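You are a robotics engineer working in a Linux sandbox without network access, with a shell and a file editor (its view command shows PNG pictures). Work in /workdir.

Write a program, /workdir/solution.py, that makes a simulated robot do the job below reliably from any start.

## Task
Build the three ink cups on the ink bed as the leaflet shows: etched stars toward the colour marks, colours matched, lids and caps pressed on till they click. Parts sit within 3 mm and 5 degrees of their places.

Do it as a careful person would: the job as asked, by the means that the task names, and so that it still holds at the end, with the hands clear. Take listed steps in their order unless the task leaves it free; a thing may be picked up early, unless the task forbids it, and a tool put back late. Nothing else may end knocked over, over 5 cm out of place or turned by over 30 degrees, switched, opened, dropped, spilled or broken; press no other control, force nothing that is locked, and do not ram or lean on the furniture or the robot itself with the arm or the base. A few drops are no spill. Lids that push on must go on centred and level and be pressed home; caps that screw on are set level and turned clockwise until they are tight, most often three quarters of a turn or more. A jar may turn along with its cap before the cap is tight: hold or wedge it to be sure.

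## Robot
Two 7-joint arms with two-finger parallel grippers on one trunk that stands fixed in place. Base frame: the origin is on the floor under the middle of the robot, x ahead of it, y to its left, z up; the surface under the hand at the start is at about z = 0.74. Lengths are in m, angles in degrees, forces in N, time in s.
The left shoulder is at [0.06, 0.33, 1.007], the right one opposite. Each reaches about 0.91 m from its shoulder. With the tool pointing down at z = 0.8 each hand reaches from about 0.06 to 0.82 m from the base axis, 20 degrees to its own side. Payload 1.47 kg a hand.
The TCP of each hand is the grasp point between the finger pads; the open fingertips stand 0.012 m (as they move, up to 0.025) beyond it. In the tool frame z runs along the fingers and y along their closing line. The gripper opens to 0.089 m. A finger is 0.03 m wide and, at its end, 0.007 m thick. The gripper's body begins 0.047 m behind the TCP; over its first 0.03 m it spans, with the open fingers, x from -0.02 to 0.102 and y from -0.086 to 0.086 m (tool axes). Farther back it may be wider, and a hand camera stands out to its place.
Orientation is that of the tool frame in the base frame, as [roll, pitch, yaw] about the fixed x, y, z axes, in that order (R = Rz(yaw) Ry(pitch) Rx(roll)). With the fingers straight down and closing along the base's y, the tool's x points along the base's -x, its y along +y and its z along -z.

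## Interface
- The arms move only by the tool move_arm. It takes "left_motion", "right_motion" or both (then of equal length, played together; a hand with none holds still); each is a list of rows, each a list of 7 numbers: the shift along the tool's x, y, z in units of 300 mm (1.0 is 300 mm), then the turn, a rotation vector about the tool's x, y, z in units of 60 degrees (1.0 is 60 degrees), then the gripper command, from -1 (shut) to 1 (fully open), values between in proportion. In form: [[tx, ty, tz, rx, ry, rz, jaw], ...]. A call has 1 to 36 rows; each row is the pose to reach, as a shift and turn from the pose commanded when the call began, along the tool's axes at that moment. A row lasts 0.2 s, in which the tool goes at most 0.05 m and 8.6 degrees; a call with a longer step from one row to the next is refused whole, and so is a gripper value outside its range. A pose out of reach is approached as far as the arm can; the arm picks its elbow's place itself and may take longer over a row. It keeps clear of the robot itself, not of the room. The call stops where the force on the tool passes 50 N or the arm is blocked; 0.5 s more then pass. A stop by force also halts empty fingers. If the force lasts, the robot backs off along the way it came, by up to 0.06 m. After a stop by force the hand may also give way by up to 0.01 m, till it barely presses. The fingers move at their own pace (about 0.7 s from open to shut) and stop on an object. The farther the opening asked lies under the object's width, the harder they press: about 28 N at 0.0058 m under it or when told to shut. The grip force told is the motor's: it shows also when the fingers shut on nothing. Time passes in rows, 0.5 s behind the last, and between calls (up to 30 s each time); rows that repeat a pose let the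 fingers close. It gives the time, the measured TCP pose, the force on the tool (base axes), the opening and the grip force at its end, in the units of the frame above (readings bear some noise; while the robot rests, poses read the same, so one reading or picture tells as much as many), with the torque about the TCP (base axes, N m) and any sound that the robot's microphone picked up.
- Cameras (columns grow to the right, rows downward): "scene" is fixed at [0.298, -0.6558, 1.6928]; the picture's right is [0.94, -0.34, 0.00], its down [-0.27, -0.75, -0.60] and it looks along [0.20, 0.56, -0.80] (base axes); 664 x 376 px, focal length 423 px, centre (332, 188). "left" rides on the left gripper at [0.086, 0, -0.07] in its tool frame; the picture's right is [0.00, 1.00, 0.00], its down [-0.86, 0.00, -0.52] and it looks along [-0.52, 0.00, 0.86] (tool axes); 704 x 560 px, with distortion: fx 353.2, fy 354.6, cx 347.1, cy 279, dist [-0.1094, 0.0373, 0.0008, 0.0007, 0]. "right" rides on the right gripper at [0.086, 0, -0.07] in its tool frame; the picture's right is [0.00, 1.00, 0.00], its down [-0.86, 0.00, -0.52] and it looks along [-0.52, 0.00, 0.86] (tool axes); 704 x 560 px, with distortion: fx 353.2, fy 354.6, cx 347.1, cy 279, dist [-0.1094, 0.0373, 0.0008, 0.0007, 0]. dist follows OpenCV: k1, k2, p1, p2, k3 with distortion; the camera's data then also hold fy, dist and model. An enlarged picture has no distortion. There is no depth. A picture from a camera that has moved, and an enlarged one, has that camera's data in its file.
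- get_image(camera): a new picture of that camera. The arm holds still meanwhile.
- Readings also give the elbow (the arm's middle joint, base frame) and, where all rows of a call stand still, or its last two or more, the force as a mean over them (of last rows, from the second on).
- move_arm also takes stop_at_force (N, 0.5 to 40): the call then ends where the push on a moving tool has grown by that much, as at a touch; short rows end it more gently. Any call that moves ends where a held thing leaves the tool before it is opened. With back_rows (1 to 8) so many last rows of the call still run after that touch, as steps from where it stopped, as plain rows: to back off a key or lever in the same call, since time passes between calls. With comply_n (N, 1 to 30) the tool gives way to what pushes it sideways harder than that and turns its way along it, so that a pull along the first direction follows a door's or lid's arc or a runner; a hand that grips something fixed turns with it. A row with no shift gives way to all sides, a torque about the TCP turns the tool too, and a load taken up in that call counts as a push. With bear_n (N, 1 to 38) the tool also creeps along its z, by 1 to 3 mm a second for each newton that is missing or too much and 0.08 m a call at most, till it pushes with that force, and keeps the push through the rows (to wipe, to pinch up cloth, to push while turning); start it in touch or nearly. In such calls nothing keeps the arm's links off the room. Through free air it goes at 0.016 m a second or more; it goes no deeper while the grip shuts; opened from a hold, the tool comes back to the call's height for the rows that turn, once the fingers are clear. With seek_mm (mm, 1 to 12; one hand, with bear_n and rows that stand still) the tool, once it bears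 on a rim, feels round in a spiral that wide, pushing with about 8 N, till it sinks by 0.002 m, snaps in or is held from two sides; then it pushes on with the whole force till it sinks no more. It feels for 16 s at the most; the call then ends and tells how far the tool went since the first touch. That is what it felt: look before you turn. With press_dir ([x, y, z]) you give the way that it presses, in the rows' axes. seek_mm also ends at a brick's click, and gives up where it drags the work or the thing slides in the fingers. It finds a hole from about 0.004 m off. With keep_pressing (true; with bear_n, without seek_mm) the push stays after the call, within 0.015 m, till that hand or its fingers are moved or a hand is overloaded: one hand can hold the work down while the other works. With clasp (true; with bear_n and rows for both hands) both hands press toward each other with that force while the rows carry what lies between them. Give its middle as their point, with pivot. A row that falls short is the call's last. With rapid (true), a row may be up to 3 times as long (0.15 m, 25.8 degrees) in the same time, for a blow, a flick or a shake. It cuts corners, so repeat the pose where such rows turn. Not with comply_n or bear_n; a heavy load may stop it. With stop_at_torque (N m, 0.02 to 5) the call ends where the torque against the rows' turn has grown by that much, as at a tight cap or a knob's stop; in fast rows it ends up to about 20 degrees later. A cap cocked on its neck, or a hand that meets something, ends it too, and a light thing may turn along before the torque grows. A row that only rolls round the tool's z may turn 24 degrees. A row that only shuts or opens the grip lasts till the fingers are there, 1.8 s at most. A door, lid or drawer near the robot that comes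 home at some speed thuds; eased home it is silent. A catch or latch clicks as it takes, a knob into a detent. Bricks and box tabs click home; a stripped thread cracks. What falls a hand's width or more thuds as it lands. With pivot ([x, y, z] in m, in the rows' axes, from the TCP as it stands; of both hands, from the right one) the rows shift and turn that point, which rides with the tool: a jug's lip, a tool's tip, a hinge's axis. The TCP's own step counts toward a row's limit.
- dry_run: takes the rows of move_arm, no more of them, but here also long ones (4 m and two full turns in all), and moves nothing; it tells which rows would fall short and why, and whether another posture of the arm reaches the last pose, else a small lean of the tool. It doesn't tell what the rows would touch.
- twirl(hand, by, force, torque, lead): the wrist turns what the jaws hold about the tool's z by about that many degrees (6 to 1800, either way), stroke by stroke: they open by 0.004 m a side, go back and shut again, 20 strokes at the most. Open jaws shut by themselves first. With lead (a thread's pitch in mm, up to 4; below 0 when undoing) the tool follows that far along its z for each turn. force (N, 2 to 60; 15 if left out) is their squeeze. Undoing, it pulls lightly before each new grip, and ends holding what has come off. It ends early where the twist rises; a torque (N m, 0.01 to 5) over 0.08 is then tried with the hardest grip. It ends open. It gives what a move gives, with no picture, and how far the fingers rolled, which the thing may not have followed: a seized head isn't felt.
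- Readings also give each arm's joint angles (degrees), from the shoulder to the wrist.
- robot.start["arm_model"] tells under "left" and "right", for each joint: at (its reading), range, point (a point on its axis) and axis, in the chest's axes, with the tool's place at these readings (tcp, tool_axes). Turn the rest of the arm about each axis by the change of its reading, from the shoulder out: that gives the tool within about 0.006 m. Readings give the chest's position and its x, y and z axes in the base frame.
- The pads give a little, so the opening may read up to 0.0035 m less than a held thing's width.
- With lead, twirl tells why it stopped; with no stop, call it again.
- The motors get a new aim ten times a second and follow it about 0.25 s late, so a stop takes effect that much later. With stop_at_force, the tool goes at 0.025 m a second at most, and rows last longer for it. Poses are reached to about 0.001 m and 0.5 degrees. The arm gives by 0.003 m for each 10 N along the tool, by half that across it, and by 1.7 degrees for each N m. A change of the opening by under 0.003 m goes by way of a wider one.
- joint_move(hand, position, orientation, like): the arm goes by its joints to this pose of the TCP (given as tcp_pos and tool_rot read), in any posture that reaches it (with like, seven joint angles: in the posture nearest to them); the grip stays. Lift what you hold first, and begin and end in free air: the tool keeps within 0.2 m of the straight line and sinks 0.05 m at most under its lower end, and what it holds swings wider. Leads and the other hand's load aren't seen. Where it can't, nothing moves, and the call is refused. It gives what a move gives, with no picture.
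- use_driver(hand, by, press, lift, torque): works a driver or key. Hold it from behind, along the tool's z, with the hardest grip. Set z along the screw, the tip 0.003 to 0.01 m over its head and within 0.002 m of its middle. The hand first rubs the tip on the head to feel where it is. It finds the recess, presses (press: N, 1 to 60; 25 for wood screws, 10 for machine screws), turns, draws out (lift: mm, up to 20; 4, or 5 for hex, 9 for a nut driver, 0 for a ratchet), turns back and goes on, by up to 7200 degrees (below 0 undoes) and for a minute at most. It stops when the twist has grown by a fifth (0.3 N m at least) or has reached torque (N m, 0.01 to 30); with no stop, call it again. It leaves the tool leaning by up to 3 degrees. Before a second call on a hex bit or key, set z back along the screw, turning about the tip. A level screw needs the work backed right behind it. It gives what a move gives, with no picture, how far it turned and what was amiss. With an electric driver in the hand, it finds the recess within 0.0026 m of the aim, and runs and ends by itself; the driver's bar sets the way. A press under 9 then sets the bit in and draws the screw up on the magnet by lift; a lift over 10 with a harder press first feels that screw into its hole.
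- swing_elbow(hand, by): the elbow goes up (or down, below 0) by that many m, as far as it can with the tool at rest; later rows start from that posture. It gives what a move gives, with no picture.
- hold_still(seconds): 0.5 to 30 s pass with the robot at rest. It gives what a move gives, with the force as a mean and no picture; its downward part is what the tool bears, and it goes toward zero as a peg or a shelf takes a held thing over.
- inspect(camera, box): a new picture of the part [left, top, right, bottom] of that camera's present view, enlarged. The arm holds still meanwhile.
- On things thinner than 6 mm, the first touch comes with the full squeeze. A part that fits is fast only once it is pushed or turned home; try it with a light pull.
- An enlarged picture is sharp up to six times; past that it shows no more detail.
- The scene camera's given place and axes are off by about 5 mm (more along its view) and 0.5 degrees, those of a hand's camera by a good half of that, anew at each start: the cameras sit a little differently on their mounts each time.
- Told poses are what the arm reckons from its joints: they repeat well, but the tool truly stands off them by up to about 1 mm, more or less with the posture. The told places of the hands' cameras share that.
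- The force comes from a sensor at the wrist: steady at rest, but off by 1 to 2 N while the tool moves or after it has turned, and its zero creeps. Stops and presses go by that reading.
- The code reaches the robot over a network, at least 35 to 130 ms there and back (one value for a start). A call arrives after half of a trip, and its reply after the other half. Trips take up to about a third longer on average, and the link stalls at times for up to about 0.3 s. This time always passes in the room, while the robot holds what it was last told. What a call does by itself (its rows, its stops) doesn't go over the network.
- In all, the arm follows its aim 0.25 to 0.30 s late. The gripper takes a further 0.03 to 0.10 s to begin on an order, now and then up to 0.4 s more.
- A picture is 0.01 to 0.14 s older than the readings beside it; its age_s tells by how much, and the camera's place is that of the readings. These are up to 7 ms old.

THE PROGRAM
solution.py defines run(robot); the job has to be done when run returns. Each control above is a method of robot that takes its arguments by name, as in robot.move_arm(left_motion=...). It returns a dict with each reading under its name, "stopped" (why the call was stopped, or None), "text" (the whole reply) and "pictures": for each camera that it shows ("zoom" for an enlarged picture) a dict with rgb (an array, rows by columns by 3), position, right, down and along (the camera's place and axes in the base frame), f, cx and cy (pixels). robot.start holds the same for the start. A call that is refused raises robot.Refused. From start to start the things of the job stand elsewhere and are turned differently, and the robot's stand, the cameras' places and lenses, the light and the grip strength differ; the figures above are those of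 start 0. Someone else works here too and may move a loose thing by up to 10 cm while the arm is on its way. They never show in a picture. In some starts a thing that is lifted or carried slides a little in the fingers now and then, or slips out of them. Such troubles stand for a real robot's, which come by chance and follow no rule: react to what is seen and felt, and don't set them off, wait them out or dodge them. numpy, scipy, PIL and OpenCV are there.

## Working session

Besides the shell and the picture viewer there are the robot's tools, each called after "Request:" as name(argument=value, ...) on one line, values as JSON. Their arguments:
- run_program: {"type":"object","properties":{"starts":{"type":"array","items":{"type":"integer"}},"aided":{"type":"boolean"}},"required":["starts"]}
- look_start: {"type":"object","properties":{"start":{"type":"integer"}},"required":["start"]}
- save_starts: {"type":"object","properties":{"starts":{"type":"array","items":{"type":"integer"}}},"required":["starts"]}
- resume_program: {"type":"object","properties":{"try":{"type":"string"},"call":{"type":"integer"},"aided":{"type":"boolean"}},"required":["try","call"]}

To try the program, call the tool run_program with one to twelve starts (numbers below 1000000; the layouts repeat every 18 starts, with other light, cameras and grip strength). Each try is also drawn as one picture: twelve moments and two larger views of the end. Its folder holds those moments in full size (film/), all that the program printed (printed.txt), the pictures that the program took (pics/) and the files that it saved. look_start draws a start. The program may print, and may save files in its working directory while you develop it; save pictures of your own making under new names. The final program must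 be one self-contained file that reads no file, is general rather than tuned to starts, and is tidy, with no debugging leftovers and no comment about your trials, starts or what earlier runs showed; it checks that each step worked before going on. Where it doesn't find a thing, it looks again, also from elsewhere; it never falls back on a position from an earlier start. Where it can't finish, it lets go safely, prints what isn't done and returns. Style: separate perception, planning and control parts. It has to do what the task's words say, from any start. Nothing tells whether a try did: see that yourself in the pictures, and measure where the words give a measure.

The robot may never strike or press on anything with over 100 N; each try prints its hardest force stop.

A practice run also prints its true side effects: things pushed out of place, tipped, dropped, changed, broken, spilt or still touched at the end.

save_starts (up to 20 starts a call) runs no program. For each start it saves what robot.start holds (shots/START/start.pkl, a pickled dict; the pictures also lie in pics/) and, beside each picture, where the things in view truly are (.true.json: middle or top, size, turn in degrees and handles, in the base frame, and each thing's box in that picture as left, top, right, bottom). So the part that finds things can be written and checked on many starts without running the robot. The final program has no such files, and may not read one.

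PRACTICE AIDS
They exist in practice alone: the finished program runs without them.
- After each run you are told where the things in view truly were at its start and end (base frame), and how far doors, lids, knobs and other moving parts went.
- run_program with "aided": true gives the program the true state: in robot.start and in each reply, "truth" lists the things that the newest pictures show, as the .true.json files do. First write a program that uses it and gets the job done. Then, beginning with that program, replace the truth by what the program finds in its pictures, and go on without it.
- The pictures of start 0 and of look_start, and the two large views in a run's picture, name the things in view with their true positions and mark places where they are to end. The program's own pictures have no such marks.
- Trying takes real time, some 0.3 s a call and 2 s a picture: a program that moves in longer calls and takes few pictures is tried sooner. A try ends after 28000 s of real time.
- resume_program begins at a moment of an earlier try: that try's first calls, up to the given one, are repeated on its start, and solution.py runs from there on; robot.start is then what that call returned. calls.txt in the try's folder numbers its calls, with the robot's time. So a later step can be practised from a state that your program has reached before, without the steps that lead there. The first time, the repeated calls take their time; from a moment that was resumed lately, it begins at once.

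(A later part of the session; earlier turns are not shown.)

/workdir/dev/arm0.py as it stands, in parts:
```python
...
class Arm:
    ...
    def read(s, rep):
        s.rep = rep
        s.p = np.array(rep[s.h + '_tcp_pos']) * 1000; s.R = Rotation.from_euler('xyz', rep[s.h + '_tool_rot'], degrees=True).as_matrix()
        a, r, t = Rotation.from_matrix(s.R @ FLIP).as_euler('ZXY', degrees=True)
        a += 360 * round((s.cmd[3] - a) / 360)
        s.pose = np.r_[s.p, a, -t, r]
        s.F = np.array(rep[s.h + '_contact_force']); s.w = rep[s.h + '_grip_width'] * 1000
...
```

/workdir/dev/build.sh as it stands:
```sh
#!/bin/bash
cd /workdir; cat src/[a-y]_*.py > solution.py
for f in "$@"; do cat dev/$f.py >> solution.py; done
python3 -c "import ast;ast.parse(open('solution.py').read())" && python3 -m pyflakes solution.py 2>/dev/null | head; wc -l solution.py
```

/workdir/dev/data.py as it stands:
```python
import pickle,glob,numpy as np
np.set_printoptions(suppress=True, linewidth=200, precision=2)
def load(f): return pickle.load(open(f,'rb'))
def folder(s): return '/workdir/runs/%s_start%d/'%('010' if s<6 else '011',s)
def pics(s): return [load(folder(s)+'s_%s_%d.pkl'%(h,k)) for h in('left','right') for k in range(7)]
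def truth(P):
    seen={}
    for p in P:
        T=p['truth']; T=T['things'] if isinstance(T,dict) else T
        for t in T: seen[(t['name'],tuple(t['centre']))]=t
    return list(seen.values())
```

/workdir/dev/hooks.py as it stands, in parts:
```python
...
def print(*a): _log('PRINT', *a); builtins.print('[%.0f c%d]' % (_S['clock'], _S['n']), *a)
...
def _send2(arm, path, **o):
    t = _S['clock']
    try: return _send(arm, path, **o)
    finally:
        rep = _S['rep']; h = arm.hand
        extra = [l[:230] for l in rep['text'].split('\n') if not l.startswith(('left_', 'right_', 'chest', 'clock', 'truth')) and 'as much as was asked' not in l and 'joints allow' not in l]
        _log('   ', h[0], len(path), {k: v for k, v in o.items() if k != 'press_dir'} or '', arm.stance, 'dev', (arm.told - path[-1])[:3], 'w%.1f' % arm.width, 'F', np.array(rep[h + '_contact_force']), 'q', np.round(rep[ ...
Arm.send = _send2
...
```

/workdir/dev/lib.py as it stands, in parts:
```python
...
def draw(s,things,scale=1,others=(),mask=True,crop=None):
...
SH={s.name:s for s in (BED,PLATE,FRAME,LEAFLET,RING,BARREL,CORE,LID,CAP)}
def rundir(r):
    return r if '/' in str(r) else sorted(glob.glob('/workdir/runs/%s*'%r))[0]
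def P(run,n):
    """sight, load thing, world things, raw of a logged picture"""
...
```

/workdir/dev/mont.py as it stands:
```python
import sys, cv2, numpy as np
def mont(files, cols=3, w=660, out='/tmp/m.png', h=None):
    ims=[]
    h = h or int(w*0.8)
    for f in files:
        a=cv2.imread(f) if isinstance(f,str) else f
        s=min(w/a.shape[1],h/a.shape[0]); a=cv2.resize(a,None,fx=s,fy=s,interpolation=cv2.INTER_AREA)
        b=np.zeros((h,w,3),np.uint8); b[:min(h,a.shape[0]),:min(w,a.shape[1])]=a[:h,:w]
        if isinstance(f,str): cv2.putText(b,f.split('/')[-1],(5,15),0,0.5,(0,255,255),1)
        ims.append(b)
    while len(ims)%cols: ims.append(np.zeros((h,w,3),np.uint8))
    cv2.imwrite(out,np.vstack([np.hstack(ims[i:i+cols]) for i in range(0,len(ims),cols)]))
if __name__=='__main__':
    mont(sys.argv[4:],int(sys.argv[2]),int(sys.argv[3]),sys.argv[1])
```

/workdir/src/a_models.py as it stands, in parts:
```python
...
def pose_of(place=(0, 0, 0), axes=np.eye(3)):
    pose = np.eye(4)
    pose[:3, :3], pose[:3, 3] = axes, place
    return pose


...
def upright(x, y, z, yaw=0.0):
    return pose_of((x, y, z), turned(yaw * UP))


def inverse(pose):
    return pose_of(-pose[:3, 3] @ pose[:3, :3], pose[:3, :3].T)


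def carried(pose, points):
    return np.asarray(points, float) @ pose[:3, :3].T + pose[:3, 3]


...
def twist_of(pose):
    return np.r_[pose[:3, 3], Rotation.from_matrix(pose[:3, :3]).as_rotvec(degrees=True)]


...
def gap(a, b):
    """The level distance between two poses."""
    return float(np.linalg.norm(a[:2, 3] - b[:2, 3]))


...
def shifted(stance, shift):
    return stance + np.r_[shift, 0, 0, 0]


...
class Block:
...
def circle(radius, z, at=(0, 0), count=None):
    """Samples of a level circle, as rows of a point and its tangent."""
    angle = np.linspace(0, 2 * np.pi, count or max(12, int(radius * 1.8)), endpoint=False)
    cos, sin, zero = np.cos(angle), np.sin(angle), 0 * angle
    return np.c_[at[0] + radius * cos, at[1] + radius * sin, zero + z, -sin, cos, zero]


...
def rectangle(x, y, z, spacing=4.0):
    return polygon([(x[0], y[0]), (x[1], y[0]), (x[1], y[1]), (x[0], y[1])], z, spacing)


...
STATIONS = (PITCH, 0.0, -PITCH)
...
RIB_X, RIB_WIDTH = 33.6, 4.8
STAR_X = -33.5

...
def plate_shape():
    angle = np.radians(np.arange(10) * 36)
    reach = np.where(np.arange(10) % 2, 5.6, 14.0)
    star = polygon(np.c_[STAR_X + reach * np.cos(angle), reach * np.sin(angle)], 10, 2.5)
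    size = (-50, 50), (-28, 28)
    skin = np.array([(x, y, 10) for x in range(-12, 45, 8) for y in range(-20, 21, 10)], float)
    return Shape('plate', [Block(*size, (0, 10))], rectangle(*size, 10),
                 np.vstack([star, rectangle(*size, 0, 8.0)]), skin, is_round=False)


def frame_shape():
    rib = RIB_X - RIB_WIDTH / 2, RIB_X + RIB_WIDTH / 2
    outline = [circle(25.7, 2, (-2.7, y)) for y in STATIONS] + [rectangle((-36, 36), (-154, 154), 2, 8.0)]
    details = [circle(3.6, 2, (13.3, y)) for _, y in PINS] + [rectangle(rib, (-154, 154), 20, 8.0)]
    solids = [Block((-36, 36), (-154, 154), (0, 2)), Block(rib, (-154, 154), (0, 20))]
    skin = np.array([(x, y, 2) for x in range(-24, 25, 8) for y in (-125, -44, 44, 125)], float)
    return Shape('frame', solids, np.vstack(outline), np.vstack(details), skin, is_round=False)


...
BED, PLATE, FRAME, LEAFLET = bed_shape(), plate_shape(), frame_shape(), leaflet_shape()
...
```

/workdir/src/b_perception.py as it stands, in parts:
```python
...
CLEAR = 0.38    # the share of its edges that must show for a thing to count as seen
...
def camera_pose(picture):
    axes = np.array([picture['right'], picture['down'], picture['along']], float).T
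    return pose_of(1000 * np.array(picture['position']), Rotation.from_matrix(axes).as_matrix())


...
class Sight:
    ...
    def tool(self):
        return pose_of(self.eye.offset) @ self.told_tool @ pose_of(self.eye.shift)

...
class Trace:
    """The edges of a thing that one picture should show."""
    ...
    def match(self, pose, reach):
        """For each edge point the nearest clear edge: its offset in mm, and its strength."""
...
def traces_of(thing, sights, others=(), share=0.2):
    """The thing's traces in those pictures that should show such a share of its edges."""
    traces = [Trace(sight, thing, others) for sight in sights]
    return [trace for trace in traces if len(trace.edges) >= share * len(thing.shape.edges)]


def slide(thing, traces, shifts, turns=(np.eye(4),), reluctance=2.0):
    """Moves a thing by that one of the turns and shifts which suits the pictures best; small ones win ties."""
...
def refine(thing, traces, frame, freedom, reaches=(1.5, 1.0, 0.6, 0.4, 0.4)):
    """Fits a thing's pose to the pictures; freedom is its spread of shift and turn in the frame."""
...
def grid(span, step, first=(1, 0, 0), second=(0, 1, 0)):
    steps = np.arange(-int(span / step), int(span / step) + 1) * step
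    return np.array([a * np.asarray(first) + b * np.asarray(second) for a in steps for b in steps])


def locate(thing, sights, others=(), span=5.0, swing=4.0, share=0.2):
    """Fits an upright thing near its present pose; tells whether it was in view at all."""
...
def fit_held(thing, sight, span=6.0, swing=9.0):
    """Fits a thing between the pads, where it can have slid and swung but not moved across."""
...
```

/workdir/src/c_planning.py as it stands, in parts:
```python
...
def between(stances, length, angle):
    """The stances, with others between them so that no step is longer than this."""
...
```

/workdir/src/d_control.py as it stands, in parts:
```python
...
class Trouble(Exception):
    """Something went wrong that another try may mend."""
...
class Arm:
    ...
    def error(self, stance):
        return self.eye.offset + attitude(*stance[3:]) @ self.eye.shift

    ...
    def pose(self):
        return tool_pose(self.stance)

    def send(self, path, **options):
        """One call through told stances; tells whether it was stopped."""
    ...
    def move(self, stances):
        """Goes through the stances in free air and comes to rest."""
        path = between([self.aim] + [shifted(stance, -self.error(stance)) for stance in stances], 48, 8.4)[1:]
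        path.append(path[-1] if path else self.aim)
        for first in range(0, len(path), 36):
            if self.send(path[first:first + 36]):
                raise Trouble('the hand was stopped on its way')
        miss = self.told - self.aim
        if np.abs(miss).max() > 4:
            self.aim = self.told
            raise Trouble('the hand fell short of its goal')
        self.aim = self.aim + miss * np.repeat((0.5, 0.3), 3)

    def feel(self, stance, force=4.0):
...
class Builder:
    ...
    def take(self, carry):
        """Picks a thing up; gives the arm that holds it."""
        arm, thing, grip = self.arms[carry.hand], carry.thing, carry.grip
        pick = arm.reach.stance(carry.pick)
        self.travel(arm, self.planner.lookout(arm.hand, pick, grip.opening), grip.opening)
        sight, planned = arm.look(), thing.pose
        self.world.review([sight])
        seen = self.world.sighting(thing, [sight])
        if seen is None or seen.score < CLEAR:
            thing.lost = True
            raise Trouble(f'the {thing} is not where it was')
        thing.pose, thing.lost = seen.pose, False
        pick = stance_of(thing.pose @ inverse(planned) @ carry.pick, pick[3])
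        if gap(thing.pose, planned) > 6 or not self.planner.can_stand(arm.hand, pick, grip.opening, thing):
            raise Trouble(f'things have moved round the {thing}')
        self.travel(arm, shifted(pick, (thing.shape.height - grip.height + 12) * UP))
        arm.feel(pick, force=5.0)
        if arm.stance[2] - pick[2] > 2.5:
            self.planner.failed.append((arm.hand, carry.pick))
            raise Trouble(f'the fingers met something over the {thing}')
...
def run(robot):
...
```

View /tmp/m.png

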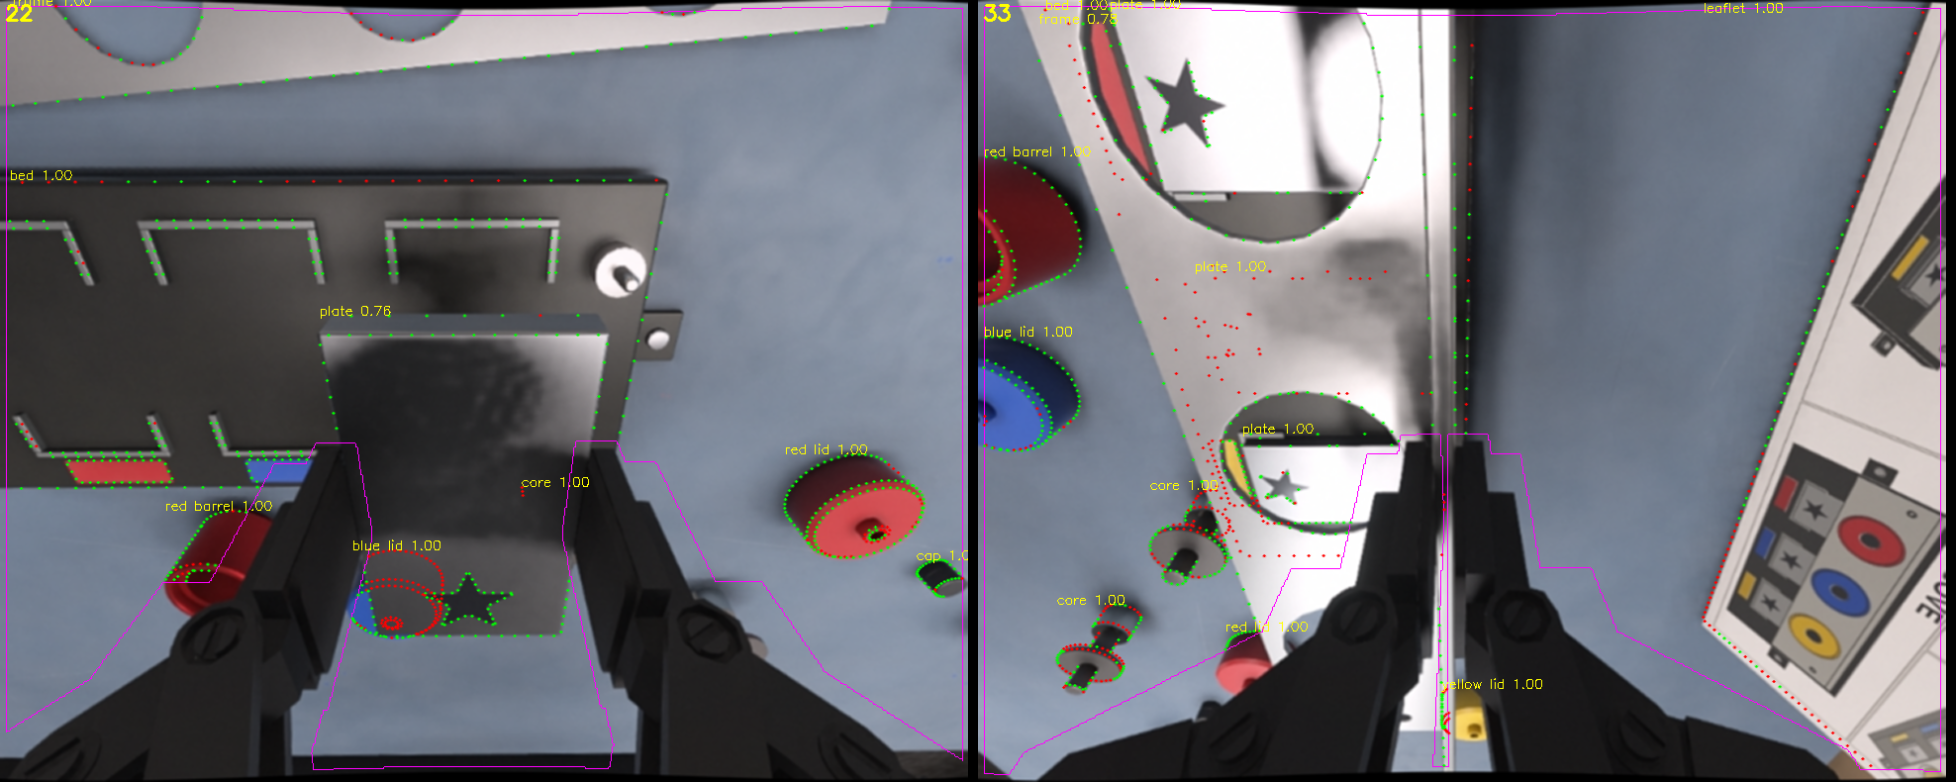

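```bash
cd /workdir/dev && cat > t11.py <<'EOF'
from lib import *
np.set_printoptions(suppress=True,precision=2,linewidth=200)
def free(t,s,others,fr=(10,10,10,5,5,5)):
    t=replace(t); st=t.pose
    tr=traces_of(t,[s],others)
    if not tr: return
    refine(t,tr,pose_of(t.pose[:3,3]),fr,(1.5,1,0.6,0.4,0.4,0.3,0.3))
    return (t.pose-st)[:3,3], twist_of(t.pose@inverse(st))[3:], round(float(t.score),2)
for n in (21,22,23,24,26,27,28,29,30,31):
    s,load,things,d=P('013',n)
    print(n,d['hand'],s.tool[:3,3])
    all_=things+([load] if load else [])
    for t in all_:
        if t.shape in (PLATE,BED) and gap(t.pose,s.tool)<130:
            print('   ',t,'held' if t is load else '',t.pose[:3,3],free(t,s,all_), free(t,s,all_,(10,10,10,.001,.001,5)))
EOF
python3 t11.py; python3 - <<'EOF'
from lib import *
s,load,things,d=P('013',22); fit_held(load,s)
im=draw(s,[load],4,crop=30); cv2.imwrite('/tmp/m.png',im)
print(d['truth'][:3])
EOF
```

```text
21 right [387.53 152.46 847.25]
    plate  [386.75 150.4  738.88] (array([-0.91, -0.07, -2.38]), array([-0.45,  0.08,  0.02]), 0.9) (array([-0.82,  0.01, -2.16]), array([-0.  ,  0.  , -0.02]), 0.9)
22 right [ 651.41 -185.82  863.34]
    bed  [650.53 -99.35 754.88] (array([-0.2 ,  0.06, -0.32]), array([-0.05,  0.14, -0.03]), 0.82) (array([-0.19,  0.01, -0.26]), array([ 0.  ,  0.  , -0.02]), 0.82)
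    plate held [ 651.41 -185.85  838.92] (array([-2.57, -0.06, -0.98]), array([0.15, 0.3 , 0.  ]), 0.76) (array([-2.2 ,  0.01, -0.56]), array([-0. ,  0. ,  0.2]), 0.74)
23 right [ 650.71 -187.93  863.2 ]
    bed  [650.53 -99.35 754.88] (array([-0.19,  0.21, -0.22]), array([-0.04,  0.17, -0.06]), 0.82) (array([-0.17,  0.16, -0.06]), array([-0.  ,  0.  , -0.08]), 0.81)
    plate  [ 650.46 -187.41  754.88] (array([-2.21, -0.2 , -2.99]), array([-0.9 ,  1.74,  0.25]), 0.86) (array([-1.64, -0.11, -2.3 ]), array([-0.  ,  0.  ,  0.12]), 0.84)
24 left [601.14 379.44 850.49]
    plate  [604.34 379.2  738.88] (array([-0.6 ,  0.33, -2.12]), array([-0.36, -0.5 ,  0.23]), 0.85) (array([-0.73,  0.34, -2.48]), array([-0.  , -0.  ,  0.17]), 0.85)
26 left [603.17 380.99 849.71]
    plate  [606.28 381.28 738.88] (array([-1.53,  0.28, -1.93]), array([-0.39, -0.29,  0.37]), 0.85) (array([-1.61,  0.31, -2.15]), array([-0.  , -0.  ,  0.31]), 0.86)
27 left [635.83 -98.71 867.41]
    bed  [650.53 -99.35 754.88] (array([ 0.21, -0.13,  0.21]), array([-0.04, -0.07,  0.01]), 0.83) (array([ 0.21, -0.15,  0.15]), array([-0., -0.,  0.]), 0.82)
    plate  [ 649.73 -187.25  754.88] (array([ 0.03, -1.44, -1.57]), array([ 0.35,  0.1 , -0.38]), 0.93) (array([-0.02, -1.55, -1.71]), array([ 0.  ,  0.  , -0.33]), 0.93)
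    plate held [638.92 -98.87 840.56] (array([-1.31, -0.06, -1.26]), array([ 0.85,  0.4 , -0.2 ]), 0.8) (array([-1.05,  0.01, -0.8 ]), array([ 0.  , -0.  ,  0.07]), 0.75)
28 left [647.3  -99.15 866.44]
    bed  [650.53 -99.35 754.88] (array([0.1 , 0.08, 0.06]), array([-0.04, -0.07,  0.01]), 0.83) (array([ 0.09,  0.04, -0.  ]), array([-0., -0.,  0.]), 0.82)
    plate  [ 649.73 -187.25  754.88] (array([ 0.15, -0.82, -1.  ]), array([ 0.61, -0.23, -0.24]), 0.95) (array([-0.05, -1.2 , -1.63]), array([ 0.  ,  0.  , -0.34]), 0.95)
    plate  [650.7  -99.49 754.88] (array([-1.5 , -0.13, -2.62]), array([-0.18,  0.72,  0.06]), 0.89) (array([-1.32, -0.11, -2.08]), array([-0.  ,  0.  ,  0.05]), 0.88)
29 left [369.72 308.53 848.87]
    plate  [369.34 308.09 738.88] (array([-0.61,  0.48, -2.17]), array([ 0.34, -0.04, -0.07]), 0.76) (array([-0.65,  0.42, -2.29]), array([ 0.  , -0.  , -0.03]), 0.76)
30 left [651.19 -10.49 864.96]
    bed  [650.53 -99.35 754.88] (array([0.19, 0.23, 0.19]), array([ 0.12,  0.22, -0.01]), 0.8) (array([0.24, 0.3 , 0.32]), array([ 0.,  0., -0.]), 0.79)
    plate  [650.47 -99.8  754.88] (array([-1.03, -0.56, -1.47]), array([0.54, 0.09, 0.26]), 0.93) (array([-1.17, -0.75, -1.72]), array([0.  , 0.  , 0.32]), 0.92)
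    plate held [651.98 -10.46 840.89] (array([-2.41, -0.19, -0.79]), array([-0.07,  0.44, -0.18]), 0.76) (array([-1.94, -0.05, -0.24]), array([-0.  ,  0.  ,  0.04]), 0.74)
31 left [651.17 -10.98 862.  ]
    bed  [650.53 -99.35 754.88] (array([0.39, 0.11, 0.21]), array([0.01, 0.07, 0.02]), 0.81) (array([0.41, 0.13, 0.29]), array([-0.  ,  0.  ,  0.03]), 0.8)
    plate  [650.47 -99.8  754.88] (array([-0.76, -0.53, -1.2 ]), array([0.43, 0.04, 0.24]), 0.92) (array([-0.88, -0.73, -1.46]), array([0.  , 0.  , 0.28]), 0.92)
    plate  [650.63 -11.1  754.88] (array([-1.1 , -0.04, -1.69]), array([-0.95,  0.07,  0.24]), 0.85) (array([-1.12,  0.07, -1.68]), array([-0.  ,  0.  ,  0.12]), 0.84)
[{'name': 'etched plate', 'centre': [0.604, 0.379, 0.745], 'size': [0.056, 0.1, 0.01], 'yaw': -84.0, 'tilt': 0, 'foot_top_z': [0.74, 0.75]}, {'name': 'etched plate', 'centre': [0.369, 0.308, 0.745], 'size': [0.056, 0.1, 0.01], 'yaw': -79.0, 'tilt': 0, 'foot_top_z': [0.74, 0.75]}, {'name': 'etched plate', 'centre': [0.65, -0.186, 0.845], 'size': [0.056, 0.1, 0.01], 'yaw': -90.0, 'tilt': 0, 'foot_top_z': [0.84, 0.851]}]
```

View /tmp/m.png

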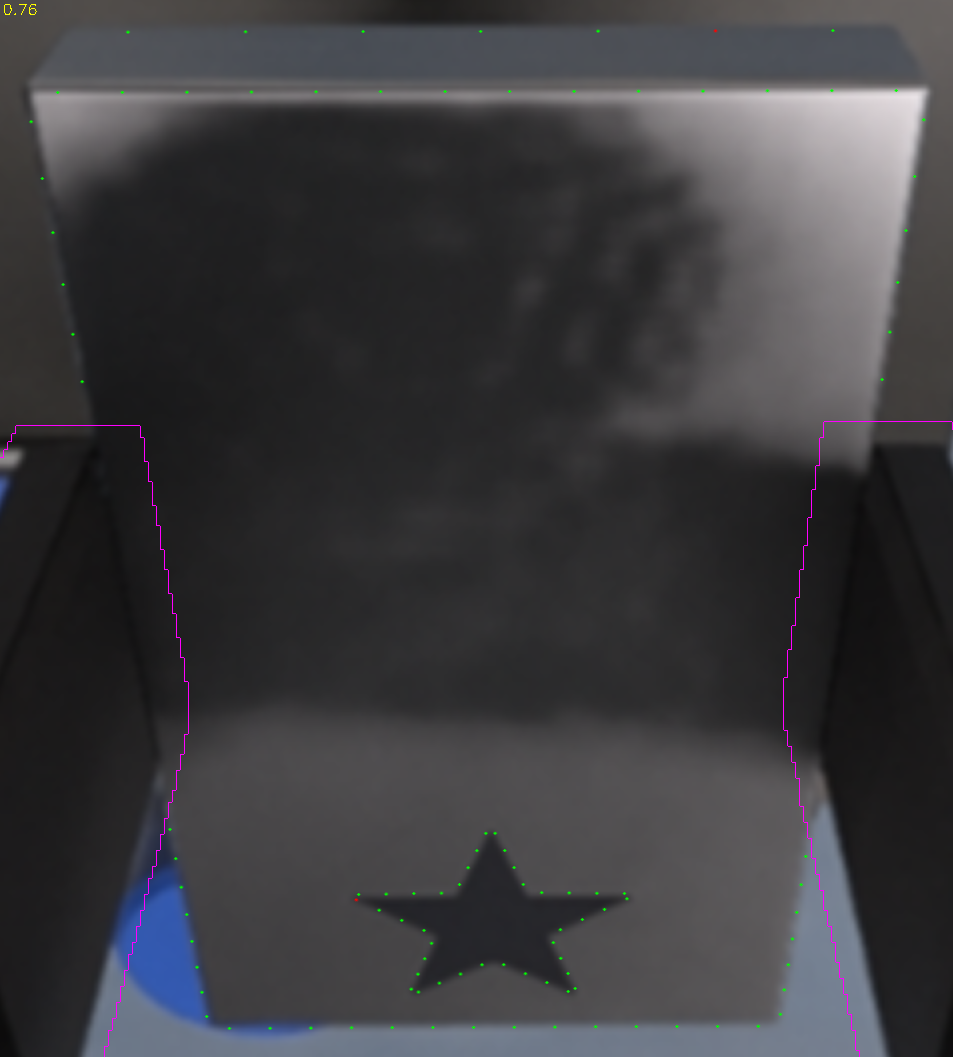

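```bash
cd /workdir/dev && cat > fitm.py <<'EOF'
# fitm.py shape run... : corrections (outward, up) per edge group, parts at known heights
from lib import *
import os
np.set_printoptions(suppress=True,precision=2,linewidth=200)
def groups(shape,E):
    x,y,z=E[:,0],E[:,1],E[:,2]; r=np.hypot(x,y); vert=np.abs(E[:,5])>0.5
    out=np.c_[E[:,4],-E[:,3],0*x]
    if shape.is_round:
        out=np.c_[x/r,y/r,0*x]
        return [('wall %.2f'%a if v else 'r%.2f z%.1f'%(a,b)) for a,b,v in zip(r,z,vert)],out
    if shape is PLATE:
        star=np.hypot(x-STAR_X,y)<14.5
        return [('star' if s else ('end' if abs(t)<0.5 else 'side')+' z%.1f'%b) for s,b,t in zip(star,z,E[:,3])],out
    if shape is FRAME:
        k=[]
        for e in E:
            if min(abs(np.hypot(e[0]+2.7,e[1]-s)-25.7) for s in STATIONS)<0.6 and e[0]<26: k.append('hole')
            elif np.hypot(e[0]-13.3,abs(e[1])-142)<5: k.append('pin')
            elif abs(e[3])>0.5: k.append('end z%.1f'%e[2])
            else: k.append('x%.1f z%.1f'%(e[0],e[2]))
        return k,out
def views(shape,runs):
    for r in runs:
        for dd in sorted(glob.glob('/workdir/runs/%s*'%r)):
            for f in sorted(glob.glob(dd+'/p*.pkl')):
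                d=pickle.load(open(f,'rb'))
                if not d.get('things'): continue
                cam=np.array(d['position'])*1000
                if not (d['load'] and d['load'][0]==shape.name) and not any(t[0]==shape.name and not t[4] and np.linalg.norm(t[1][:3,3]-cam)<270 for t in d['things']): continue
                s,load,things,d=P(dd,int(f[-7:-4])); all_=[t for t in things if not t.lost]+([load] if load else [])
                for t in all_:
                    if t.shape is shape and np.linalg.norm(t.pose[:3,3]-cam)<270: yield s,t,all_,t is load,f
def main(shape,runs):
    rowsets=[]; keys={}
    for s,t,all_,held,f in views(shape,runs):
        t2=replace(t); oth=[o for o in all_ if o is not t]
        if held:
            if os.environ.get('NOHELD'): continue
            tr=traces_of(t2,[s])
            if not tr: continue
            slide(t2,tr,grid(3,0.5)); tr=traces_of(t2,[s]); refine(t2,tr,pose_of(t2.pose[:3,3]),(5,5,0.01,0.3,0.3,0.001 if shape.is_round else 1))
        elif not locate(t2,[s],oth,3,2,0.35): continue
        if t2.score<0.4: continue
        tr=Trace(s,t2,oth); pts,nrm,off,w=tr.match(t2.pose,0.6)
        cam=s.camera; local=carried(inverse(cam),pts)
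        pull=np.c_[nrm,-(nrm*local[:,:2]).sum(1)/local[:,2]]@cam[:3,:3].T
        k,out=groups(shape,tr.edges)
        for a in k: keys.setdefault(a,len(keys))
        pl=pull@t2.pose[:3,:3]
        A=np.c_[pl,np.radians(np.cross(tr.edges[:,:3],pl))]
        rowsets.append((k,(pl*out).sum(1),pl[:,2],pl[:,0],A,off,w,held))
    n=3*len(keys); H=np.eye(n)/1.0**2; g=np.zeros(n); cnt={a:[0,0] for a in keys}
    for k,o,z,x,A,off,w,held in rowsets:
        B=np.zeros((len(k),n)); idx=np.array([keys[a] for a in k]); I=np.arange(len(k))
        B[I,3*idx]=o; B[I,3*idx+1]=z; B[I,3*idx+2]=x*np.array([a in('star','hole','pin') for a in k])
        for a,ww in zip(k,w): cnt[a][0]+=1; cnt[a][1]+=ww
        pr=np.diag(1/np.square([5,5,0.15,0.1,0.1,5 if not shape.is_round else 0.001]))
        AA=A.T@(A*w[:,None])+pr; AB=A.T@(B*w[:,None]); Ai=np.linalg.inv(AA)
        H+=B.T@(B*w[:,None])-AB.T@Ai@AB; g+=B.T@(off*w)-AB.T@Ai@(A.T@(off*w))
    x=np.linalg.solve(H,g); sd=np.sqrt(np.diag(np.linalg.inv(H)))
    print(shape.name,len(rowsets),'views',sum(r[-1] for r in rowsets),'held')
    for a,i in keys.items(): print('  %-16s'%a,x[3*i:3*i+3],'sd',sd[3*i:3*i+2],'n',cnt[a][0],'seen %.2f'%(cnt[a][1]/cnt[a][0]))
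for nm in sys.argv[1].split(','): main(SH[nm],sys.argv[2:])
EOF
python3 fitm.py plate,frame,ring,barrel,core,lid,cap 013
```

```text
plate 33 views 3 held
  side z10.0       [-0.25 -0.16  0.  ] sd [0.07 0.31] n 1076 seen 0.79
  end z10.0        [-0.38  0.07  0.  ] sd [0.12 0.3 ] n 647 seen 0.75
  star             [-0.12  0.44  0.41] sd [0.03 0.3 ] n 1310 seen 0.81
  end z0.0         [0.02 0.12 0.  ] sd [0.3  0.86] n 53 seen 0.61
  side z0.0        [-0.15  0.43  0.  ] sd [0.3  0.59] n 117 seen 0.73
frame 24 views 15 held
  hole             [ 0.07  0.35 -0.01] sd [0.03 0.11] n 1840 seen 0.90
  end z2.0         [-0.15  0.48  0.  ] sd [0.52 0.64] n 12 seen 0.84
  x-36.0 z2.0      [-0.29  0.3   0.  ] sd [0.41 0.22] n 595 seen 0.87
  pin              [0.05 0.23 0.04] sd [0.58 0.85] n 6 seen 0.83
  x36.0 z20.0      [-0.21  0.16  0.  ] sd [0.4  0.83] n 369 seen 0.89
  x31.2 z20.0      [-0.12  0.5   0.  ] sd [0.4  0.76] n 516 seen 0.78
  x36.0 z2.0       [-0.21  0.    0.  ] sd [0.41 1.  ] n 150 seen 0.77
  end z20.0        [-0.21 -0.31  0.  ] sd [0.86 0.66] n 7 seen 0.59
ring 2 views 0 held
  r24.90 z12.2     [ 0.05 -0.04  0.  ] sd [0.14 0.61] n 88 seen 0.98
  r20.80 z12.2     [ 0.08 -0.11  0.  ] sd [0.14 0.61] n 74 seen 0.99
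  r24.90 z0.5      [-0.    0.01  0.  ] sd [0.51 0.87] n 42 seen 0.22
  r20.80 z0.5      [0.14 0.14 0.  ] sd [0.57 0.83] n 35 seen 0.20
  wall 24.90       [-0.18  0.    0.  ] sd [0.35 1.  ] n 12 seen 0.59
barrel 15 views 0 held
  r24.90 z42.0     [-0.07  0.11  0.  ] sd [0.1  0.42] n 660 seen 0.64
  r21.40 z43.0     [0.03 0.15 0.  ] sd [0.08 0.42] n 570 seen 0.85
  r16.85 z37.0     [-0.07 -0.03  0.  ] sd [0.07 0.43] n 450 seen 0.99
  r16.85 z0.0      [0.04 0.08 0.  ] sd [0.56 0.75] n 90 seen 0.59
  r24.90 z7.0      [-0.01 -0.32  0.  ] sd [0.16 0.56] n 306 seen 0.82
  wall 24.90       [-0.08 -0.    0.  ] sd [0.09 1.  ] n 330 seen 0.93
core 1 views 0 held
  r20.45 z38.0     [0.09 0.15 0.  ] sd [0.27 0.62] n 27 seen 0.86
  r20.45 z35.0     [0.01 0.08 0.  ] sd [0.49 0.76] n 16 seen 0.72
  r6.00 z53.5      [-0.22 -0.4   0.  ] sd [0.49 0.65] n 12 seen 0.48
  r13.00 z14.5     [-0.09  0.09  0.  ] sd [0.38 0.82] n 15 seen 0.49
  r13.00 z0.5      [ 0.04 -0.    0.  ] sd [0.93 1.  ] n 1 seen 0.17
  wall 13.00       [-0.21 -0.    0.  ] sd [0.56 1.  ] n 8 seen 0.27
  wall 6.00        [-0.16 -0.    0.  ] sd [0.37 1.  ] n 8 seen 0.78
lid 1 views 0 held
  r28.40 z20.6     [0.22 0.13 0.  ] sd [0.26 0.56] n 33 seen 0.81
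  r28.40 z0.3      [ 0.15 -0.38  0.  ] sd [0.58 0.79] n 18 seen 0.67
  r25.90 z23.1     [0.19 0.1  0.  ] sd [0.24 0.54] n 36 seen 0.91
  r3.90 z30.0      [-0.37 -0.05  0.  ] sd [0.35 0.59] n 12 seen 0.85
  r6.00 z29.6      [-0.03  0.33  0.  ] sd [0.59 0.75] n 12 seen 0.30
  wall 28.40       [-0.05  0.    0.  ] sd [0.44 1.  ] n 6 seen 0.83
cap 0 views 0 held
```

```bash
cd /workdir && python3 - <<'EOF'
import re
def sub(f,a,b):
    s=open(f).read(); assert s.count(a)==1,(f,a,s.count(a)); open(f,'w').write(s.replace(a,b))
A='src/a_models.py'; D='src/d_control.py'
sub(A,"STAR_X = -33.5","STAR_X = -33.1")
sub(A,"5.6, 14.0)","5.45, 13.7)")
sub(A,"reach * np.sin(angle)], 10, 2.5)","reach * np.sin(angle)], 10.3, 2.5)")
sub(A,"[Block(*size, (0, 10))], rectangle(*size, 10),\n                 np.vstack([star, rectangle(*size, 0, 8.0)])","[Block(*size, (0, 10))], rectangle((-49.6, 49.6), (-27.75, 27.75), 9.95),\n                 np.vstack([star, rectangle(*size, 0.4, 8.0)])")
sub(A,"circle(25.7, 2, (-2.7, y)) for y in STATIONS] + [rectangle((-36, 36), (-154, 154), 2, 8.0)]","circle(25.75, 2.2, (-2.7, y)) for y in STATIONS] + [rectangle((-35.8, 35.9), (-154, 154), 2.2, 8.0)]")
sub(D,"""            if seen is None or seen.score < CLEAR:
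                raise Trouble(f'the {base} was not seen in its place')
            seat = seen.pose @ upright(*step.place)
""","""            hidden = seen is None or seen.score < CLEAR or step.shape is FRAME
            seat = (base if hidden else seen).pose @ upright(*step.place)
""")
sub(D,"""        path = between([self.aim] + [shifted(stance, -self.error(stance)) for stance in stances], 48, 8.4)[1:]
        path.append(path[-1] if path else self.aim)
        for first in range(0, len(path), 36):
            if self.send(path[first:first + 36]):
                raise Trouble('the hand was stopped on its way')
        miss = self.told - self.aim
        if np.abs(miss).max() > 4:
            self.aim = self.told
            raise Trouble('the hand fell short of its goal')
        self.aim = self.aim + miss * np.repeat((0.5, 0.3), 3)
""","""        goals = [shifted(stance, -self.error(stance)) for stance in stances]
        for _ in range(3):
            path = between([self.aim] + goals, 48, 8.4)[1:] + goals[-1:]
            for first in range(0, len(path), 36):
                if self.send(path[first:first + 36]):
                    raise Trouble('the hand was stopped on its way')
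            miss, goals = self.told - self.aim, goals[-1:]
            if np.abs(miss).max() < 3:
                self.aim = self.aim + miss * np.repeat((0.5, 0.3), 3)
                return
            self.aim = self.told
            if np.abs(miss).max() > 25:
                break
        raise Trouble('the hand fell short of its goal')
""")
sub('dev/hooks.py',"'dt%.1f' %","'e%.0f' % (1000 * rep[h + '_elbow'][2]), 'dt%.1f' %")
EOF
dev/build.sh hooks; cd dev; python3 t11.py | grep plate | cut -c1-150; python3 fitm.py plate 013
```

```text
1710 solution.py
    plate  [386.75 150.4  738.88] (array([-0.16,  0.25, -0.91]), array([-0.41, -0.01,  0.02]), 0.95) (array([-0.11,  0.31, -0.77]), array([-0.  ,  0. 
    plate held [ 651.41 -185.85  838.92] (array([-1.83, -0.08, -0.32]), array([0.15, 0.25, 0.  ]), 0.88) (array([-1.59, -0.06, -0.03]), array([0. , 0.
    plate  [ 650.46 -187.41  754.88] (array([-1.44, -0.27, -1.51]), array([-1.17,  1.62,  0.29]), 0.87) (array([-0.93, -0.14, -1.  ]), array([-0.  ,  
    plate  [604.34 379.2  738.88] (array([ 0.07,  0.41, -0.48]), array([-0.39, -0.63,  0.22]), 0.88) (array([-0.08,  0.43, -0.89]), array([-0.  , -0. 
    plate  [606.28 381.28 738.88] (array([-0.85,  0.36, -0.31]), array([-0.39, -0.38,  0.36]), 0.89) (array([-0.94,  0.39, -0.57]), array([-0. , -0. ,
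    plate  [ 649.73 -187.25  754.88] (array([ 0.45, -0.8 , -0.27]), array([ 0.12,  0.16, -0.49]), 0.95) (array([ 0.45, -0.8 , -0.24]), array([ 0.  ,  
    plate held [638.92 -98.87 840.56] (array([-0.64, -0.04, -0.43]), array([ 0.71,  0.31, -0.19]), 0.86) (array([-0.49, -0.02, -0.14]), array([0.  , 0
    plate  [ 649.73 -187.25  754.88] (array([ 0.62, -0.3 ,  0.09]), array([ 0.26, -0.11, -0.34]), 0.96) (array([ 0.53, -0.47, -0.19]), array([ 0.  ,  
    plate  [650.7  -99.49 754.88] (array([-0.91, -0.09, -1.15]), array([-0.06,  0.68,  0.02]), 0.91) (array([-0.74, -0.08, -0.66]), array([-0.  ,  0. 
    plate  [369.34 308.09 738.88] (array([ 0.11,  0.64, -0.8 ]), array([ 0.41, -0.07, -0.11]), 0.79) (array([ 0.04,  0.55, -0.99]), array([ 0.  , -0. 
    plate  [650.47 -99.8  754.88] (array([-0.42,  0.06, -0.33]), array([0.29, 0.15, 0.17]), 0.95) (array([-0.46, -0.01, -0.4 ]), array([0.  , 0.  , 0.
    plate held [651.98 -10.46 840.89] (array([-1.68, -0.17, -0.16]), array([-0.07,  0.38, -0.19]), 0.89) (array([-1.33, -0.06,  0.27]), array([-0.  , 
    plate  [650.47 -99.8  754.88] (array([-0.21, -0.02, -0.23]), array([0.12, 0.15, 0.13]), 0.95) (array([-0.19, -0.01, -0.19]), array([0.  , 0.  , 0.
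    plate  [650.63 -11.1  754.88] (array([-0.35, -0.04, -0.35]), array([-0.99,  0.02,  0.25]), 0.87) (array([-0.4 ,  0.08, -0.41]), array([-0.  ,  0. 
plate 33 views 3 held
  side z9.9        [-0.08 -0.03  0.  ] sd [0.07 0.3 ] n 1036 seen 0.92
  end z9.9         [-0.17  0.07  0.  ] sd [0.11 0.3 ] n 602 seen 0.91
  star             [-0.02  0.25  0.07] sd [0.04 0.3 ] n 983 seen 0.92
  end z0.4         [0.02 0.12 0.  ] sd [0.3  0.86] n 53 seen 0.63
  side z0.4        [-0.15  0.06  0.  ] sd [0.3  0.58] n 111 seen 0.78
```

```bash
cd /workdir && cat > dev/sub.py <<'EOF'
A='/workdir/src/a_models.py'; B='/workdir/src/b_perception.py'; C='/workdir/src/c_planning.py'; D='/workdir/src/d_control.py'; H='/workdir/dev/hooks.py'
def sub(f,a,b):
    s=open(f).read(); assert s.count(a)==1,(f,a,s.count(a)); open(f,'w').write(s.replace(a,b))
EOF
cd dev; python3 - <<'EOF'
from sub import *
sub(A,"rectangle((-49.6, 49.6), (-27.75, 27.75), 9.95)","rectangle((-49.4, 49.4), (-27.6, 27.6), 9.85)")
sub(A,"STAR_X = -33.1","STAR_X = -33.0")
EOF
./build.sh hooks
```

```text
1710 solution.py
```

Request:
run_program(starts=[4,6], aided=true)

```text
start 4: the program ran to its end; ended at 652 s after 316 calls; force stops 0; side effects: none; picture: runs/014_start4/film.png
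truly, at the start (base frame, m): etched plate middle [0.604, 0.379, 0.745], turned -84.0 degrees; etched plate middle [0.369, 0.308, 0.745], turned -79.0 degrees; etched plate middle [0.386, 0.15, 0.745], turned -66.0 degrees; cup frame middle [0.785, -0.166, 0.75], turned -86.0 degrees; doctor ring middle [0.594, 0.124, 0.746], turned 6.0 degrees; doctor ring middle [0.608, 0.261, 0.746], turned -150.0 degrees; doctor ring middle [0.842, 0.286, 0.746], turned -180.0 degrees; cup barrel middle [0.522, -0.053, 0.761], turned 174.0 degrees; cup barrel middle [0.829, 0.424, 0.761], turned 156.0 degrees; cup barrel middle [0.861, 0.155, 0.761], turned -149.0 degrees; magnet core middle [0.559, -0.227, 0.767], turned -8.0 degrees; magnet core middle [0.456, -0.342, 0.767], turned -10.0 degrees; magnet core middle [0.429, -0.557, 0.767], turned -112.0 degrees; cup lid middle [0.551, -0.393, 0.755], turned -86.0 degrees; cup lid middle [0.478, -0.138, 0.755], turned -91.0 degrees; cup lid middle [0.727, -0.471, 0.755], turned 166.0 degrees
truly, at the end (base frame, m): etched plate middle [0.65, -0.099, 0.763], turned -90.0 degrees; etched plate middle [0.65, -0.011, 0.761], turned -90.0 degrees; etched plate middle [0.65, -0.188, 0.761], turned -90.0 degrees; cup frame middle [0.674, -0.1, 0.778], turned -90.0 degrees; doctor ring middle [0.671, -0.187, 0.772], turned -11.0 degrees; doctor ring middle [0.671, -0.101, 0.774], turned -160.0 degrees; doctor ring middle [0.669, -0.013, 0.772], turned 169.0 degrees; cup barrel middle [0.669, -0.013, 0.793], turned 177.0 degrees; cup barrel middle [0.673, -0.101, 0.795], turned 110.0 degrees; cup barrel middle [0.671, -0.187, 0.793], turned 179.0 degrees; magnet core middle [0.669, -0.012, 0.801], turned 13.0 degrees; cup lid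 middle [0.669, -0.013, 0.824], turned -47.0 degrees; cup lid middle [0.675, -0.101, 0.826], turned -81.0 degrees; cup lid middle [0.671, -0.187, 0.824], turned -159.0 degrees; filler cap middle [0.676, -0.101, 0.842], turned -50.0 degrees; filler cap middle [0.669, -0.013, 0.841], turned -79.0 degrees
[104 c52] the plate of the right cup: the part slipped out of the fingers
[157 c75] the plate of the middle cup: the fingers met something over the plate
[160 c78] the plate of the middle cup: things have moved round the plate
[652 c316] All three ink cups are built.

start 6: the program ran to its end; ended at 481 s after 263 calls; force stops 0; side effects: none; picture: runs/014_start6/film.png
truly, at the start (base frame, m): etched plate middle [0.39, 0.419, 0.745], turned -6.0 degrees; etched plate middle [0.58, 0.305, 0.745], turned 85.0 degrees; etched plate middle [0.461, 0.15, 0.745], turned -153.0 degrees; cup frame middle [0.771, 0.019, 0.75], turned -91.0 degrees; doctor ring middle [0.428, 0.308, 0.746], turned -175.0 degrees; doctor ring middle [0.678, 0.345, 0.746], turned 94.0 degrees; doctor ring middle [0.745, 0.484, 0.746], turned 51.0 degrees; cup barrel middle [0.839, 0.405, 0.761], turned -161.0 degrees; cup barrel middle [0.714, 0.231, 0.761], turned -127.0 degrees; cup barrel middle [0.753, 0.343, 0.761], turned 17.0 degrees; magnet core middle [0.452, 0.007, 0.767], turned 45.0 degrees; magnet core middle [0.516, -0.186, 0.767], turned 1.0 degrees; magnet core middle [0.736, -0.254, 0.767], turned -170.0 degrees; cup lid middle [0.601, -0.49, 0.755], turned 163.0 degrees; cup lid middle [0.84, -0.288, 0.755], turned -86.0 degrees; cup lid middle [0.642, -0.374, 0.755], turned 74.0 degrees
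truly, at the end (base frame, m): etched plate middle [0.651, -0.004, 0.765], turned -91.0 degrees; etched plate middle [0.521, -0.082, 0.745], turned -180.0 degrees; etched plate middle [0.65, -0.088, 0.761], turned -89.0 degrees; cup frame middle [0.771, 0.019, 0.75], turned -91.0 degrees; doctor ring middle [0.428, 0.308, 0.746], turned -175.0 degrees; doctor ring middle [0.678, 0.345, 0.746], turned 94.0 degrees; doctor ring middle [0.745, 0.484, 0.746], turned 51.0 degrees; cup barrel middle [0.839, 0.405, 0.761], turned -161.0 degrees; cup barrel middle [0.714, 0.231, 0.761], turned -127.0 degrees; cup barrel middle [0.753, 0.343, 0.761], turned 17.0 degrees; magnet core middle [0.452, 0.007, 0.767], turned 45.0 degrees; magnet core middle [0.516, -0.186, 0.767], turned 1.0 degrees; magnet core middle [0.736, -0.254, 0.767], turned -170.0 degrees; cup lid middle [0.601, -0.49, 0.755], turned 163.0 degrees; cup lid middle [0.84, -0.288, 0.755], turned -86.0 degrees; cup lid middle [0.642, -0.374, 0.755], turned 74.0 degrees
[135 c64] the plate of the middle cup: the part slipped out of the fingers
[182 c92] the plate of the middle cup: the plate did not go home
[188 c95] the plate of the middle cup: the part slipped out of the fingers
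[239 c124] the plate of the middle cup: the plate did not go home
[300 c157] the plate of the middle cup: the plate did not go home
[359 c191] the plate of the middle cup: the plate did not go home
[414 c224] the plate of the middle cup: the plate did not go home
[466 c257] the plate of the middle cup: the plate did not go home
[475 c262] Stopped: the plate of the middle cup failed too often.
[481 c263] Not done: the plate of the left cup, the plate of the middle cup, the frame, the ring of the left cup, the ring of the middle cup, the ring of the right cup, the barrel of the left cup, the barrel of the middle cup, the barrel of the right cup, the core of the left cup, the core of the middle cup, the core of the right cup, the lid of the left cup, the lid of the middle cup, the lid of the right cup, the cap of the left cup, the cap of the middle cup, the cap of the right cup.
```

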